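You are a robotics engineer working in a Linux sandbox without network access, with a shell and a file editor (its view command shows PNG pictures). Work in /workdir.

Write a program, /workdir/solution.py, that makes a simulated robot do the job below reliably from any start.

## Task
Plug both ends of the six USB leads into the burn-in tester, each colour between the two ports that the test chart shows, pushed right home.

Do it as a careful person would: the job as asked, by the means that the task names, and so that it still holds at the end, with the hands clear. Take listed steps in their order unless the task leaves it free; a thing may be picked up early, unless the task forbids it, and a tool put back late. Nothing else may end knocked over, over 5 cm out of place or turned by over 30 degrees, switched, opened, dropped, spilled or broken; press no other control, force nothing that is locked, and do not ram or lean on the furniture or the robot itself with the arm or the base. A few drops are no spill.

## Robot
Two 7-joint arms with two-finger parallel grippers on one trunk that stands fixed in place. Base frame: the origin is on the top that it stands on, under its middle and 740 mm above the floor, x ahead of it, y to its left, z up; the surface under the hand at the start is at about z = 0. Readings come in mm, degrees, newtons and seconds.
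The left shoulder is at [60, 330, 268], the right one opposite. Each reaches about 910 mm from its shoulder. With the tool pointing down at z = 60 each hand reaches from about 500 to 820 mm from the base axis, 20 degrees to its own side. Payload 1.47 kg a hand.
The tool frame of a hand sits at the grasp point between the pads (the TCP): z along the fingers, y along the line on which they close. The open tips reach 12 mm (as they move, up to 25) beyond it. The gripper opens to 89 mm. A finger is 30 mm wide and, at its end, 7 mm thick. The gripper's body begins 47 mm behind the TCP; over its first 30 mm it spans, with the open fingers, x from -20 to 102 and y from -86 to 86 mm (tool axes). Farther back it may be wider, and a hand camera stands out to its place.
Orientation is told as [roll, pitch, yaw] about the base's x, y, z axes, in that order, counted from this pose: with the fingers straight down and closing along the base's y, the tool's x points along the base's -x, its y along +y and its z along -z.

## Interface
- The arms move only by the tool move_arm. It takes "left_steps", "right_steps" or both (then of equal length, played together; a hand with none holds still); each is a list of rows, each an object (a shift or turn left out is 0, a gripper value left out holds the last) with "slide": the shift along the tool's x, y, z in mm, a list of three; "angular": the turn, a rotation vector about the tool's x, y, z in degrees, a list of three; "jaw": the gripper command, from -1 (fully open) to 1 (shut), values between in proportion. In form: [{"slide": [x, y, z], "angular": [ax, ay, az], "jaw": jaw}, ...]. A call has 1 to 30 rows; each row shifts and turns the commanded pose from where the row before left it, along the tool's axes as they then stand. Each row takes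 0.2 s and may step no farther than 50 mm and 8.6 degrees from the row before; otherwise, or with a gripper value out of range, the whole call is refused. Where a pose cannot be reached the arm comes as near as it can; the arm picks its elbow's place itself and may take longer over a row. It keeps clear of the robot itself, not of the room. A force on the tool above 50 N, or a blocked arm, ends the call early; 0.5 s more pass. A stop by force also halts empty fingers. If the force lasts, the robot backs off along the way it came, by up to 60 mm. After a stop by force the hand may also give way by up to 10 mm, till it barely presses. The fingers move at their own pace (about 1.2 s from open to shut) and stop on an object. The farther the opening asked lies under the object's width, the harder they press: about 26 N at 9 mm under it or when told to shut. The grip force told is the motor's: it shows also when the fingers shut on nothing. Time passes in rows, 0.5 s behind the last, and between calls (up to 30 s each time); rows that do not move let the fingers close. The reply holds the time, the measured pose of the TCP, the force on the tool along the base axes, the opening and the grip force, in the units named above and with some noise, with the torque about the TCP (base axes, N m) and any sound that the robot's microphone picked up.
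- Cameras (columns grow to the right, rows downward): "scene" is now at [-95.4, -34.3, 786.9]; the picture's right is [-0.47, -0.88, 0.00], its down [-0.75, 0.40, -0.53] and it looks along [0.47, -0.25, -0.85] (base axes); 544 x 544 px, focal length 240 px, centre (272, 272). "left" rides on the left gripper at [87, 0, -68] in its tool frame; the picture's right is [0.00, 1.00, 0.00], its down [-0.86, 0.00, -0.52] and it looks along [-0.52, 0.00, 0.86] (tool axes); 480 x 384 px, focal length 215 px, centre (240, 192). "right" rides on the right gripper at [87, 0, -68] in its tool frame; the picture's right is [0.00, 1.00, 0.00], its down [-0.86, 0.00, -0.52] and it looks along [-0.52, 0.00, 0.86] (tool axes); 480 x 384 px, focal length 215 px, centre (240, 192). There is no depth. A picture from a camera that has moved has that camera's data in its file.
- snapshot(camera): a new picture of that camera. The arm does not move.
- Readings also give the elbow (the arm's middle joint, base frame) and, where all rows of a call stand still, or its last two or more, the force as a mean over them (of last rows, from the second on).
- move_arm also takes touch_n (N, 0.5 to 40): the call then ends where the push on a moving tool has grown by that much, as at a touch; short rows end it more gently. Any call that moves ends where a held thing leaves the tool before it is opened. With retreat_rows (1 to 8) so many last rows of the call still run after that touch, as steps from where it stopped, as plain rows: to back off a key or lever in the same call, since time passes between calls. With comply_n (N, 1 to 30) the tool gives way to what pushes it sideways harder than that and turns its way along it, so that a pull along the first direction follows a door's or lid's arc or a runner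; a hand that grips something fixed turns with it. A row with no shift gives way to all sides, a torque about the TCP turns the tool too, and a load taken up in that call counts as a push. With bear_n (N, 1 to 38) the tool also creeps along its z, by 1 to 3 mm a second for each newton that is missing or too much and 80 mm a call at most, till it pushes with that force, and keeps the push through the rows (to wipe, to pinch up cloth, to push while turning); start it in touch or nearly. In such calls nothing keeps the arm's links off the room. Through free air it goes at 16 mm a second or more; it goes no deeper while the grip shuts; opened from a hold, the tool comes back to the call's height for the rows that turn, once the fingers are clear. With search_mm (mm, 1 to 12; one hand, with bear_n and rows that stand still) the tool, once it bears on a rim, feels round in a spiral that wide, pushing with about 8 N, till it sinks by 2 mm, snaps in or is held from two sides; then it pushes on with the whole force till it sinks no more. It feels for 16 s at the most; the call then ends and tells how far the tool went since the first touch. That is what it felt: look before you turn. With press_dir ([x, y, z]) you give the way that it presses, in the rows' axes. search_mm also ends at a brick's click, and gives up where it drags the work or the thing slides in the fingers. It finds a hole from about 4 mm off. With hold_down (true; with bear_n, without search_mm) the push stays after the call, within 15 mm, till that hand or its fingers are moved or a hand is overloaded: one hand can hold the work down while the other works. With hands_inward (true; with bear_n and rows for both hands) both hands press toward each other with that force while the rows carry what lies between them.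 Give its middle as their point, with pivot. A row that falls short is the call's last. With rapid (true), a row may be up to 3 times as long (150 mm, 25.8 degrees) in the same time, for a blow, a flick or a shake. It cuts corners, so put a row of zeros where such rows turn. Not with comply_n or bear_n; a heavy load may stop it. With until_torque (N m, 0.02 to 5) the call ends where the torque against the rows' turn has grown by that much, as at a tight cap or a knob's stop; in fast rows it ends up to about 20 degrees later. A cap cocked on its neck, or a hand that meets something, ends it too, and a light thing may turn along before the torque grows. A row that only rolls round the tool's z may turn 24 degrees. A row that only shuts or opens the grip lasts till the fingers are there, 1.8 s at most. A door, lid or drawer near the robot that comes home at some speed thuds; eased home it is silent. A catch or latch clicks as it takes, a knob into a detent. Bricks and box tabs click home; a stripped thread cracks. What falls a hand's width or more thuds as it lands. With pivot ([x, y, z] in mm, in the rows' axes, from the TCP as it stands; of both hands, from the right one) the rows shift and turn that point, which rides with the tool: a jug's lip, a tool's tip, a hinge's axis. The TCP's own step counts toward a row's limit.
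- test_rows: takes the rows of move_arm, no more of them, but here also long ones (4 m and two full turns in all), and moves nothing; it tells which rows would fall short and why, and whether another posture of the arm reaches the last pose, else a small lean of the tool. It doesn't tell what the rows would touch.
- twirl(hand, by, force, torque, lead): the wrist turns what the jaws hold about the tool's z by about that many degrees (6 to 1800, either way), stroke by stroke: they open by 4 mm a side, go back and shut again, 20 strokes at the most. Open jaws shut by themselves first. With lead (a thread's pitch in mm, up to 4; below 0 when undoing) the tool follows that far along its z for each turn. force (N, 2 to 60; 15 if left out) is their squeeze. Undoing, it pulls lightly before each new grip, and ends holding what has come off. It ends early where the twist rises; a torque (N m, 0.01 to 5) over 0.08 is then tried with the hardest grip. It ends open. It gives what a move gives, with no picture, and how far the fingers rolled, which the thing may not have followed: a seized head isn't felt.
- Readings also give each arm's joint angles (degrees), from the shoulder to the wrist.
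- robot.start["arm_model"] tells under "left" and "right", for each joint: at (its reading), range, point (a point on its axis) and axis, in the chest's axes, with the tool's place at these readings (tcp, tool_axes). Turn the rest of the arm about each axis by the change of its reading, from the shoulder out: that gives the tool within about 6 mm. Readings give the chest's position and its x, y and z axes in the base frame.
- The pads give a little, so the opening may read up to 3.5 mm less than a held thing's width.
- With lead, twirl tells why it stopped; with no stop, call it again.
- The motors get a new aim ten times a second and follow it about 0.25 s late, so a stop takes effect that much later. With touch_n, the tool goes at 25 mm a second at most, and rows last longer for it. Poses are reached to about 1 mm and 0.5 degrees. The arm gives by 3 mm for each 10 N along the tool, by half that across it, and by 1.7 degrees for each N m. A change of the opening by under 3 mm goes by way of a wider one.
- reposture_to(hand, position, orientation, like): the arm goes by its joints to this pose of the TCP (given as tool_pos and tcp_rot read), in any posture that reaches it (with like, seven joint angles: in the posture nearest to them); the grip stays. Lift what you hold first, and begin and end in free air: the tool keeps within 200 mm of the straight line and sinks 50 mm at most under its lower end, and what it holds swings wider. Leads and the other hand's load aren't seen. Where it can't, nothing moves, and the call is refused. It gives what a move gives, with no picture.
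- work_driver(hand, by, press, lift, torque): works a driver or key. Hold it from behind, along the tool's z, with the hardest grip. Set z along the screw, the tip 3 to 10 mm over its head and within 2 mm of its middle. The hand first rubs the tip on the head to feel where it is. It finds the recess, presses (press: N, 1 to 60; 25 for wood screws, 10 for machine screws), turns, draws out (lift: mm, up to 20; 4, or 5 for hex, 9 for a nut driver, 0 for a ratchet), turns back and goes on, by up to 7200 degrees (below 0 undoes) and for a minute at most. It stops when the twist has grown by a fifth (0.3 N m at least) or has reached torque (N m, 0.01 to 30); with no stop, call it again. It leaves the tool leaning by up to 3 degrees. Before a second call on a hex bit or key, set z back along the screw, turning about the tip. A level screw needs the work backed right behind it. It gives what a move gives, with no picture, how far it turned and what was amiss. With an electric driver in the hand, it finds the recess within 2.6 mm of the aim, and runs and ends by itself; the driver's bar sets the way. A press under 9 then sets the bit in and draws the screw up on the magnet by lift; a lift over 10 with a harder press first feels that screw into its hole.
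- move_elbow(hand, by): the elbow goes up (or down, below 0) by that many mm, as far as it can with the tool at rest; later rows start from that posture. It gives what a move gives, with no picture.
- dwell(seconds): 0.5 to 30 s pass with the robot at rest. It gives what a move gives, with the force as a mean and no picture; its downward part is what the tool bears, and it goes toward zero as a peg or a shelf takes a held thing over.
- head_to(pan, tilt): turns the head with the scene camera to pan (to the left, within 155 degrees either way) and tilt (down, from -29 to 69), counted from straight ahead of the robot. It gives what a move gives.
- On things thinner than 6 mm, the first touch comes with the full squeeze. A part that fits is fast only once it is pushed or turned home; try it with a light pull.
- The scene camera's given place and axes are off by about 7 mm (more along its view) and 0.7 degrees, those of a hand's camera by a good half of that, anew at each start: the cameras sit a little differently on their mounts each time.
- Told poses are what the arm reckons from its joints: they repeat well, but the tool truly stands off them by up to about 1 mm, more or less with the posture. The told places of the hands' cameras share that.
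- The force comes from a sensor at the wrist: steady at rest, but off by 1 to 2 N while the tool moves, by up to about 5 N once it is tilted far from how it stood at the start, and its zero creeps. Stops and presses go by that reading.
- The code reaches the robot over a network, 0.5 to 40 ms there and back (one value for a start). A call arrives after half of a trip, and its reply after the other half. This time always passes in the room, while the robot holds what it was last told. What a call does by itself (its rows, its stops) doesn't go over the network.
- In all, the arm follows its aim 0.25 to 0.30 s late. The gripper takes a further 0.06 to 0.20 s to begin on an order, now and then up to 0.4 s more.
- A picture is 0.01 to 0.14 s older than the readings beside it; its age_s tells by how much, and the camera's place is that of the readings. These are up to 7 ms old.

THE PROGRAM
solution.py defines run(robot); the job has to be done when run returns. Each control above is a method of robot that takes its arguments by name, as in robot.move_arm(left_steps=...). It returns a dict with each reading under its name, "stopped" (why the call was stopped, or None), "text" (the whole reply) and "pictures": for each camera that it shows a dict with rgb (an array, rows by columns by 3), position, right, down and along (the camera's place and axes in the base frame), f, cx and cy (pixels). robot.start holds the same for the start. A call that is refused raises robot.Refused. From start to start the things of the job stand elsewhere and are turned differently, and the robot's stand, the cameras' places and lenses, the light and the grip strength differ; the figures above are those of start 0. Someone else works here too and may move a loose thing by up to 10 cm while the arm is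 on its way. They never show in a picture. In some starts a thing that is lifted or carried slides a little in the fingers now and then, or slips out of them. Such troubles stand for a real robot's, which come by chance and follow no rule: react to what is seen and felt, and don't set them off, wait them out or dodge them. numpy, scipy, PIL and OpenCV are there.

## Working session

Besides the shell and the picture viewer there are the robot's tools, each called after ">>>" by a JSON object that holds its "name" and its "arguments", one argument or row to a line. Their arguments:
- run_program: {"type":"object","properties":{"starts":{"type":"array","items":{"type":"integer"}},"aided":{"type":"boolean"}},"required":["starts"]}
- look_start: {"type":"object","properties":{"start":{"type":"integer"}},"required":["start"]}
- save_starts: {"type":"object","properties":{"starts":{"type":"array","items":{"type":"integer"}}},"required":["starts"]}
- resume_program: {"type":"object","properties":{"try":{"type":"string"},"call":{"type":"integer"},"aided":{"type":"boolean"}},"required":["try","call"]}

Start 0 reads:
time_s: 0.0
left_tool_pos: [385.3, -69.6, 339.6]
left_tcp_rot: [0.0, 0.0, -0.1]
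left_wrist_force: [0.0, 0.0, 0.0]
left_moment: [0.0, 0.0, 0.0]
left_width: 88.7
left_gripper_force: 0.0
left_joint angles: [47.0, 7.4, 4.2, 89.8, -0.5, 82.9, -128.8]
left_elbow: [118.0, 262.2, 552.2]
right_tool_pos: [352.6, -535.3, 326.2]
right_tcp_rot: [-0.1, -0.1, 0.0]
right_wrist_force: [0.0, 0.0, 0.0]
right_moment: [0.0, 0.0, 0.0]
right_width: 88.7
right_gripper_force: 0.0
right_joint angles: [-53.8, -24.7, 15.0, 123.8, 6.3, 80.1, 138.8]
right_elbow: [26.1, -260.0, 554.9]
chest position: [-0.0, -0.1, 268.1]
chest axes: [[1.0, 0.0, 0.0], [0.0, 1.0, 0.0], [0.0, 0.0, 1.0]]
head pan, tilt: [-27.9, 58.1]
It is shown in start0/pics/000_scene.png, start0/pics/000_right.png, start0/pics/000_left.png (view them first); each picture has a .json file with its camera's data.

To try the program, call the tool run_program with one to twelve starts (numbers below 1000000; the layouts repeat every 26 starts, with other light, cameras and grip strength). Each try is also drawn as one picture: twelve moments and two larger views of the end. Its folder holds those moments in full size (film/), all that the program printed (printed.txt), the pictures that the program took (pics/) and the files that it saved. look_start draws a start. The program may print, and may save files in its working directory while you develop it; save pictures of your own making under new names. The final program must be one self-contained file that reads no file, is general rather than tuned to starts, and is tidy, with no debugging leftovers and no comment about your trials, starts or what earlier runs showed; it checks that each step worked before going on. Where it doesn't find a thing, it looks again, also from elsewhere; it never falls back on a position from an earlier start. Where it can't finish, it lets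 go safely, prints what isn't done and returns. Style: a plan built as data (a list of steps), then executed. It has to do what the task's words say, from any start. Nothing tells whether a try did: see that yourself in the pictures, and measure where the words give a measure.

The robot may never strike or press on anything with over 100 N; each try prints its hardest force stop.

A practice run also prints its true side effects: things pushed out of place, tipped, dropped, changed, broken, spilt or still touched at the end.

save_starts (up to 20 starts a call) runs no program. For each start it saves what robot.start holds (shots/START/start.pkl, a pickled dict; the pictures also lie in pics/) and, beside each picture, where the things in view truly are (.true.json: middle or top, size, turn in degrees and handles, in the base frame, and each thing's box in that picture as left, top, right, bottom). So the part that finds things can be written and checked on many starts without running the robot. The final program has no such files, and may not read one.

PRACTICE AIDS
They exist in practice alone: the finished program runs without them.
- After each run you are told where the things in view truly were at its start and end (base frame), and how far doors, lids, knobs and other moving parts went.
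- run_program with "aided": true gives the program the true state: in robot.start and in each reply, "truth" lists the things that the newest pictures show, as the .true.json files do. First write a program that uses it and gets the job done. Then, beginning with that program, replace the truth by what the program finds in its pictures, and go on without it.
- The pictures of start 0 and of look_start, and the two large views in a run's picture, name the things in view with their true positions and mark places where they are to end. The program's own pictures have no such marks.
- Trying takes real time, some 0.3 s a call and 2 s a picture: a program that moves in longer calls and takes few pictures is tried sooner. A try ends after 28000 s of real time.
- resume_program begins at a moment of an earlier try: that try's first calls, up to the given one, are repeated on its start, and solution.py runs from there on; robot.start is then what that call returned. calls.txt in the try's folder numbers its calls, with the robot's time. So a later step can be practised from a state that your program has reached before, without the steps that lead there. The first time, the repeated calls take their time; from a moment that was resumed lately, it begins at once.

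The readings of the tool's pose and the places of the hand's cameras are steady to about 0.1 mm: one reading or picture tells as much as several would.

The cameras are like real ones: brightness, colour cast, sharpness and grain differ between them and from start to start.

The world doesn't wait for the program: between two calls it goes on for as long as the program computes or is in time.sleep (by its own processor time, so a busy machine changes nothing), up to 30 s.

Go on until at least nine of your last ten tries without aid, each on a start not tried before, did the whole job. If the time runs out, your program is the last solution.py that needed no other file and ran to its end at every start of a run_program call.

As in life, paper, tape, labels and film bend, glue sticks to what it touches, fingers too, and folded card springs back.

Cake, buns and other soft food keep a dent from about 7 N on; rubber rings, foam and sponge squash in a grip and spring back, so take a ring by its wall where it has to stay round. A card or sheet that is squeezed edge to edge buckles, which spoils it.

```bash
cd /workdir; ls -laR . | head -50; cat start0/pics/*.json; nproc; free -g; python3 -V
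```

```text
.:
total 16
drwxr-xr-x  4 agent agent 4096 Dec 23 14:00 .
drwxr-xr-x 22 root  root  4096 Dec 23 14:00 ..
drwxr-xr-x  2 agent agent 4096 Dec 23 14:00 pics
drwxr-xr-x  3 agent agent 4096 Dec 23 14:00 start0

./pics:
total 8
drwxr-xr-x 2 agent agent 4096 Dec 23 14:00 .
drwxr-xr-x 4 agent agent 4096 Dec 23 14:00 ..

./start0:
total 12
drwxr-xr-x 3 agent agent 4096 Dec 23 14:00 .
drwxr-xr-x 4 agent agent 4096 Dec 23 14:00 ..
drwxr-xr-x 2 agent agent 4096 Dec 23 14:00 pics

./start0/pics:
total 1020
drwxr-xr-x 2 agent agent   4096 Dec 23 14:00 .
drwxr-xr-x 3 agent agent   4096 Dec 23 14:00 ..
-rw-r--r-- 1 agent agent    192 Jan  1  1970 000_left.json
-rw-r--r-- 1 agent agent 269094 Jan  1  1970 000_left.png
-rw-r--r-- 1 agent agent    193 Jan  1  1970 000_right.json
-rw-r--r-- 1 agent agent 257801 Jan  1  1970 000_right.png
-rw-r--r-- 1 agent agent    196 Jan  1  1970 000_scene.json
-rw-r--r-- 1 agent agent 495042 Jan  1  1970 000_scene.png
{"position": [298.6, -68.9, 407.5], "right": [-0.0008, 1.0, 0.0005], "down": [0.8557, 0.0005, 0.5174], "along": [0.5174, 0.0008, -0.8557], "f": 215.4, "cx": 240.0, "cy": 192.0, "age_s": 0.033}{"position": [266.2, -536.2, 392.2], "right": [-0.002, 1.0, -0.0007], "down": [0.8552, 0.0021, 0.5183], "along": [0.5183, 0.0003, -0.8552], "f": 215.4, "cx": 240.0, "cy": 192.0, "age_s": 0.029}{"position": [-95.4, -34.3, 786.9], "right": [-0.4682, -0.8836, 0.0], "down": [-0.7503, 0.3975, -0.5282], "along": [0.4667, -0.2473, -0.8491], "f": 240.1, "cx": 272.0, "cy": 272.0, "age_s": 0.025}2
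               total        used        free      shared  buff/cache   available
Mem:               3           0           3           0           0           3
Swap:              0           0           0
Python 3.13.15
```

View /workdir/start0/pics/000_scene.png

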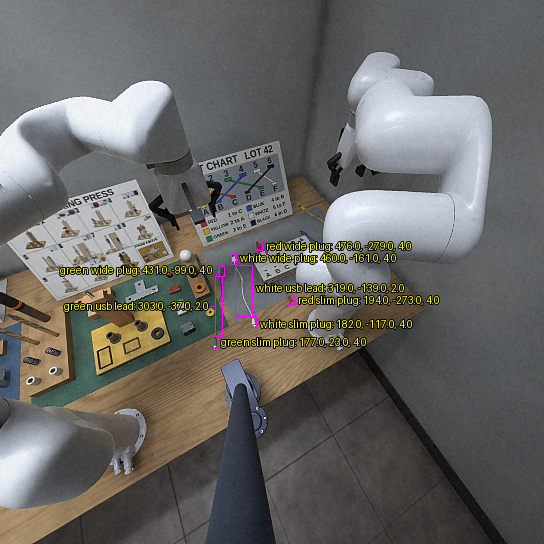

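View /workdir/start0/pics/000_right.png

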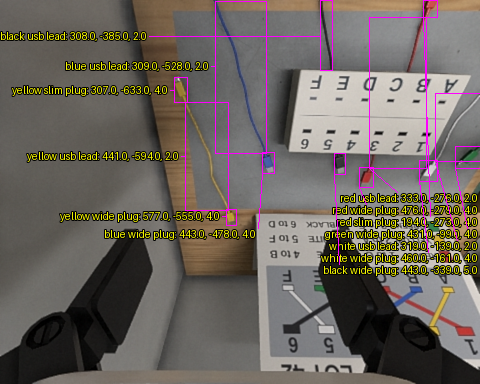

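View /workdir/start0/pics/000_left.png

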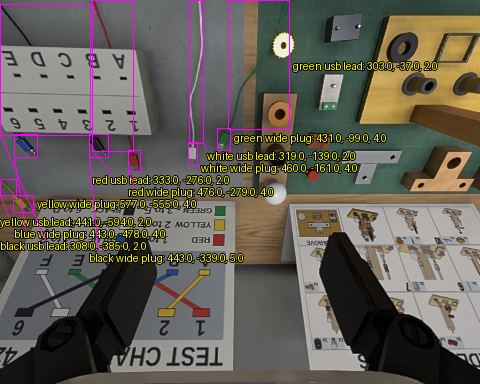

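>>> {"name": "save_starts", "arguments": {
  "starts": [0,1,2,3,4,5,6,7,8,9,10,11,12]
}}

```text
shots/0: start.pkl, pics/000_scene.true.json, pics/000_right.true.json, pics/000_left.true.json
shots/1: start.pkl, pics/000_scene.true.json, pics/000_right.true.json, pics/000_left.true.json
shots/2: start.pkl, pics/000_scene.true.json, pics/000_right.true.json, pics/000_left.true.json
shots/3: start.pkl, pics/000_scene.true.json, pics/000_right.true.json, pics/000_left.true.json
shots/4: start.pkl, pics/000_scene.true.json, pics/000_right.true.json, pics/000_left.true.json
shots/5: start.pkl, pics/000_scene.true.json, pics/000_right.true.json, pics/000_left.true.json
shots/6: start.pkl, pics/000_scene.true.json, pics/000_right.true.json, pics/000_left.true.json
shots/7: start.pkl, pics/000_scene.true.json, pics/000_right.true.json, pics/000_left.true.json
shots/8: start.pkl, pics/000_scene.true.json, pics/000_right.true.json, pics/000_left.true.json
shots/9: start.pkl, pics/000_scene.true.json, pics/000_right.true.json, pics/000_left.true.json
shots/10: start.pkl, pics/000_scene.true.json, pics/000_right.true.json, pics/000_left.true.json
shots/11: start.pkl, pics/000_scene.true.json, pics/000_right.true.json, pics/000_left.true.json
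shots/12: start.pkl, pics/000_scene.true.json, pics/000_right.true.json, pics/000_left.true.json
```

>>> {"name": "save_starts", "arguments": {
  "starts": [13,14,15,16,17,18,19,20,21,22,23,24,25]
}}

```text
shots/13: start.pkl, pics/000_scene.true.json, pics/000_right.true.json, pics/000_left.true.json
shots/14: start.pkl, pics/000_scene.true.json, pics/000_right.true.json, pics/000_left.true.json
shots/15: start.pkl, pics/000_scene.true.json, pics/000_right.true.json, pics/000_left.true.json
shots/16: start.pkl, pics/000_scene.true.json, pics/000_right.true.json, pics/000_left.true.json
start 17: the simulator could not run this start; take another
shots/18: start.pkl, pics/000_scene.true.json, pics/000_right.true.json, pics/000_left.true.json
shots/19: start.pkl, pics/000_scene.true.json, pics/000_right.true.json, pics/000_left.true.json
shots/20: start.pkl, pics/000_scene.true.json, pics/000_right.true.json, pics/000_left.true.json
shots/21: start.pkl, pics/000_scene.true.json, pics/000_right.true.json, pics/000_left.true.json
shots/22: start.pkl, pics/000_scene.true.json, pics/000_right.true.json, pics/000_left.true.json
shots/23: start.pkl, pics/000_scene.true.json, pics/000_right.true.json, pics/000_left.true.json
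shots/24: start.pkl, pics/000_scene.true.json, pics/000_right.true.json, pics/000_left.true.json
shots/25: start.pkl, pics/000_scene.true.json, pics/000_right.true.json, pics/000_left.true.json
```

```bash
cd /workdir; ls shots/0 shots/0/pics; cat shots/0/pics/000_right.true.json; echo; python3 -c "
import pickle
d=pickle.load(open('shots/0/start.pkl','rb'))
for k,v in d.items():
    if k=='pictures':
        for c,p in v.items(): print(c,{a:(b if a!='rgb' else b.shape) for a,b in p.items()})
    else: print(k,':',v)
"; pip list 2>/dev/null
```

```text
shots/0:
pics
start.pkl

shots/0/pics:
000_left.json
000_left.png
000_left.true.json
000_right.json
000_right.png
000_right.true.json
000_scene.json
000_scene.png
000_scene.true.json
{"time_s": 0.0, "things": [{"name": "red usb lead", "centre": [333.0, -276.0, 2.0], "corners": [[215.0, -273.0, 4.0], [451.0, -279.0, 4.0], [451.0, -279.0, 4.0], [215.0, -273.0, 4.0]], "top_z": 4.0, "box": [369, 17, 426, 168]}, {"name": "red wide plug", "centre": [476.0, -279.0, 4.0], "size": [16.0, 8.0, 35.0], "yaw": -91.0, "tilt": 90, "foot_top_z": [0.0, 9.0], "box": [359, 167, 373, 187]}, {"name": "red slim plug", "centre": [194.0, -273.0, 4.0], "size": [12.0, 7.0, 29.0], "yaw": -91.0, "tilt": 90, "foot_top_z": [0.0, 7.0], "box": [423, 0, 437, 17]}, {"name": "yellow usb lead", "centre": [441.0, -594.0, 2.0], "corners": [[327.0, -627.0, 4.0], [327.0, -627.0, 4.0], [554.0, -561.0, 4.0], [554.0, -561.0, 4.0]], "top_z": 4.0, "box": [185, 102, 228, 210]}, {"name": "yellow wide plug", "centre": [577.0, -555.0, 4.0], "size": [16.0, 8.0, 35.0], "yaw": -74.0, "tilt": 90, "foot_top_z": [0.0, 9.0], "box": [226, 209, 236, 225]}, {"name": "yellow slim plug", "centre": [307.0, -633.0, 4.0], "size": [12.0, 7.0, 29.0], "yaw": -74.0, "tilt": 90, "foot_top_z":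 [0.0, 7.0], "box": [174, 77, 187, 102]}, {"name": "green usb lead", "centre": [303.0, -37.0, 2.0], "corners": [[196.0, 14.0, 4.0], [409.0, -89.0, 4.0], [409.0, -89.0, 4.0], [196.0, 14.0, 4.0]], "top_z": 4.0}, {"name": "green wide plug", "centre": [431.0, -99.0, 4.0], "size": [16.0, 8.0, 35.0], "yaw": -116.0, "tilt": 90, "foot_top_z": [0.0, 9.0], "box": [455, 146, 480, 168]}, {"name": "green slim plug", "centre": [177.0, 23.0, 4.0], "size": [12.0, 7.0, 29.0], "yaw": -116.0, "tilt": 90, "foot_top_z": [0.0, 7.0]}, {"name": "blue usb lead", "centre": [309.0, -528.0, 2.0], "corners": [[199.0, -568.0, 4.0], [199.0, -568.0, 4.0], [420.0, -487.0, 4.0], [420.0, -487.0, 4.0]], "top_z": 4.0, "box": [215, 1, 266, 153]}, {"name": "blue wide plug", "centre": [443.0, -478.0, 4.0], "size": [16.0, 8.0, 35.0], "yaw": -70.0, "tilt": 90, "foot_top_z": [0.0, 9.0], "box": [262, 152, 274, 173]}, {"name": "white usb lead", "centre": [319.0, -139.0, 2.0], "corners": [[203.0, -121.0, 4.0], [436.0, -158.0, 4.0], [436.0, -158.0, 4.0], [203.0, -121.0, 4.0]], "top_z": 4.0, "box": [435, 93, 480, 161]}, {"name": "white wide plug", "centre": [460.0, -161.0, 4.0], "size": [16.0, 8.0, 35.0], "yaw": -99.0, "tilt": 90, "foot_top_z": [0.0, 9.0], "box": [419, 160, 437, 181]}, {"name": "white slim plug", "centre": [182.0, -117.0, 4.0], "size": [12.0, 7.0, 29.0], "yaw": -99.0, "tilt": 90, "foot_top_z": [0.0, 7.0]}, {"name": "black usb lead", "centre": [308.0, -385.0, 2.0], "corners": [[197.0, -424.0, 4.0], [197.0, -424.0, 4.0], [420.0, -347.0, 4.0], [420.0, -347.0, 4.0]], "top_z": 4.0, "box": [320, 0, 332, 70]}, {"name": "black wide plug", "centre": [443.0, -339.0, 5.0], "size": [16.0, 8.0, 35.0], "yaw": -71.0, "tilt": 93, "foot_top_z": [0.0, 10.0], "box": [334, 153, 345, 174]}]}
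stopped : None
text : time_s: 0.0
left_tool_pos: [385.3, -69.6, 339.6]
left_tcp_rot: [0.0, 0.0, -0.1]
left_wrist_force: [0.0, 0.0, 0.0]
left_moment: [0.0, 0.0, 0.0]
left_width: 88.7
left_gripper_force: 0.0
left_joint angles: [47.0, 7.4, 4.2, 89.8, -0.5, 82.9, -128.8]
left_elbow: [118.0, 262.2, 552.2]
right_tool_pos: [352.6, -535.3, 326.2]
right_tcp_rot: [-0.1, -0.1, 0.0]
right_wrist_force: [0.0, 0.0, 0.0]
right_moment: [0.0, 0.0, 0.0]
right_width: 88.7
right_gripper_force: 0.0
right_joint angles: [-53.8, -24.7, 15.0, 123.8, 6.3, 80.1, 138.8]
right_elbow: [26.1, -260.0, 554.9]
chest position: [-0.0, -0.1, 268.1]
chest axes: [[1.0, 0.0, 0.0], [0.0, 1.0, 0.0], [0.0, 0.0, 1.0]]
head pan, tilt: [-27.9, 58.1]
time_s : 0.0
left_tool_pos : [385.3, -69.6, 339.6]
left_tcp_rot : [0.0, 0.0, -0.1]
left_wrist_force : [0.0, 0.0, 0.0]
left_moment : [0.0, 0.0, 0.0]
left_width : 88.7
left_gripper_force : 0.0
left_joint angles : [47.0, 7.4, 4.2, 89.8, -0.5, 82.9, -128.8]
left_elbow : [118.0, 262.2, 552.2]
right_tool_pos : [352.6, -535.3, 326.2]
right_tcp_rot : [-0.1, -0.1, 0.0]
right_wrist_force : [0.0, 0.0, 0.0]
right_moment : [0.0, 0.0, 0.0]
right_width : 88.7
right_gripper_force : 0.0
right_joint angles : [-53.8, -24.7, 15.0, 123.8, 6.3, 80.1, 138.8]
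right_elbow : [26.1, -260.0, 554.9]
chest position : [-0.0, -0.1, 268.1]
chest axes : [[1.0, 0.0, 0.0], [0.0, 1.0, 0.0], [0.0, 0.0, 1.0]]
head pan, tilt : [-27.9, 58.1]
scene {'position': array([-95.4, -34.3, 786.9]), 'right': array([-0.4682, -0.8836,  0.    ]), 'down': array([-0.7503,  0.3975, -0.5282]), 'along': array([ 0.4667, -0.2473, -0.8491]), 'f': 240.1, 'cx': 272.0, 'cy': 272.0, 'age_s': 0.025, 'rgb': (544, 544, 3)}
right {'position': array([ 266.2, -536.2,  392.2]), 'right': array([-2.e-03,  1.e+00, -7.e-04]), 'down': array([0.8552, 0.0021, 0.5183]), 'along': array([ 5.183e-01,  3.000e-04, -8.552e-01]), 'f': 215.4, 'cx': 240.0, 'cy': 192.0, 'age_s': 0.029, 'rgb': (384, 480, 3)}
left {'position': array([298.6, -68.9, 407.5]), 'right': array([-8.e-04,  1.e+00,  5.e-04]), 'down': array([8.557e-01, 5.000e-04, 5.174e-01]), 'along': array([ 5.174e-01,  8.000e-04, -8.557e-01]), 'f': 215.4, 'cx': 240.0, 'cy': 192.0, 'age_s': 0.033, 'rgb': (384, 480, 3)}
arm_model : {'left': {'at': [47.02, 7.38, 4.19, 89.76, -0.54, 82.86, -128.82], 'range': [[-175.0, 175.0], [-116.0, 118.0], [-175.0, 175.0], [-3.0, 181.0], [-175.0, 175.0], [-95.0, 178.0], [-175.0, 175.0]], 'point': [[60.0, 330.0, 0.0], [60.0, 330.0, 0.0], [85.7, 302.5, 290.6], [118.3, 261.9, 283.9], [337.6, -10.2, 318.3], [337.6, -10.2, 318.3], [385.3, -69.5, 221.3]], 'axis': [[0.0, 0.0, -1.0], [0.7316, 0.6818, 0.0], [-0.0876, 0.094, -0.9917], [0.779, 0.627, -0.0094], [-0.6213, 0.7737, 0.124], [0.7797, 0.6261, 0.0001], [-0.0002, 0.0002, 1.0]], 'slides': [False, False, False, False, False, False, False], 'tcp': [385.3, -69.5, 71.5], 'tool_axes': [[-1.0, 0.001, -0.0002], [0.001, 1.0, -0.0002], [0.0002, -0.0002, -1.0]]}, 'right': {'at': [-53.83, -24.72, 14.99, 123.84, 6.3, 80.1, 138.78], 'range': [[-175.0, 175.0], [-116.0,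 118.0], [-175.0, 175.0], [-3.0, 181.0], [-175.0, 175.0], [-95.0, 178.0], [-175.0, 175.0]], 'point': [[60.0, -330.0, 0.0], [60.0, -330.0, 0.0], [-12.3, -231.1, 266.2], [25.8, -260.3, 287.4], [295.1, -485.0, 305.0], [295.1, -485.0, 305.0], [352.4, -535.2, 208.1]], 'axis': [[0.0, 0.0, 1.0], [0.8072, 0.5902, 0.0], [-0.2469, 0.3376, 0.9083], [0.6411, 0.7598, -0.1082], [0.741, -0.6495, -0.1702], [0.6592, 0.752, 0.0001], [0.0014, -0.0011, -1.0]], 'slides': [False, False, False, False, False, False, False], 'tcp': [352.6, -535.3, 58.3], 'tool_axes': [[-1.0, 0.0002, -0.0014], [0.0002, 1.0, -0.0011], [0.0014, -0.0011, -1.0]]}}
```

```bash
cd /workdir; mkdir -p tmp; cat > mont.py <<'E'
import sys,cv2,numpy as np
def mont(files,out,cols=3,s=1.0):
    ims=[cv2.imread(f) for f in files]
    ims=[cv2.resize(i,None,fx=s,fy=s,interpolation=cv2.INTER_CUBIC) for i in ims]
    h=max(i.shape[0] for i in ims);w=max(i.shape[1] for i in ims)
    rows=(len(ims)+cols-1)//cols
    M=np.zeros((rows*h,cols*w,3),np.uint8)
    for k,i in enumerate(ims):
        M[k//cols*h:k//cols*h+i.shape[0],k%cols*w:k%cols*w+i.shape[1]]=i
        cv2.putText(M,'/'.join(files[k].split('/')[-3:]),(k%cols*w+3,k//cols*h+14),0,0.45,(0,255,255),1)
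    cv2.imwrite(out,M)
if __name__=='__main__':
    mont(sys.argv[4:],sys.argv[1],int(sys.argv[2]),float(sys.argv[3]))
E
python3 mont.py tmp/a.png 3 1.1 shots/{1,2,3,4,5,6}/pics/000_scene.png
python3 mont.py tmp/b.png 4 1 shots/{0,1,2,3,4,5}/pics/000_{right,left}.png
python3 -c "
import json,glob
names=set()
for f in glob.glob('shots/*/pics/*.true.json'):
    for t in json.load(open(f))['things']: names.add(t['name'])
print(sorted(names))
"
```

```text
['black slim plug', 'black usb lead', 'black wide plug', 'blue slim plug', 'blue usb lead', 'blue wide plug', 'burn-in tester', 'green slim plug', 'green usb lead', 'green wide plug', 'heat guard', 'lamp parts block', 'plug nest', 'plug-in lamp holder', 'red slim plug', 'red usb lead', 'red wide plug', 'small round bulb', 'test chart', 'white slim plug', 'white usb lead', 'white wide plug', 'yellow slim plug', 'yellow usb lead', 'yellow wide plug']
```

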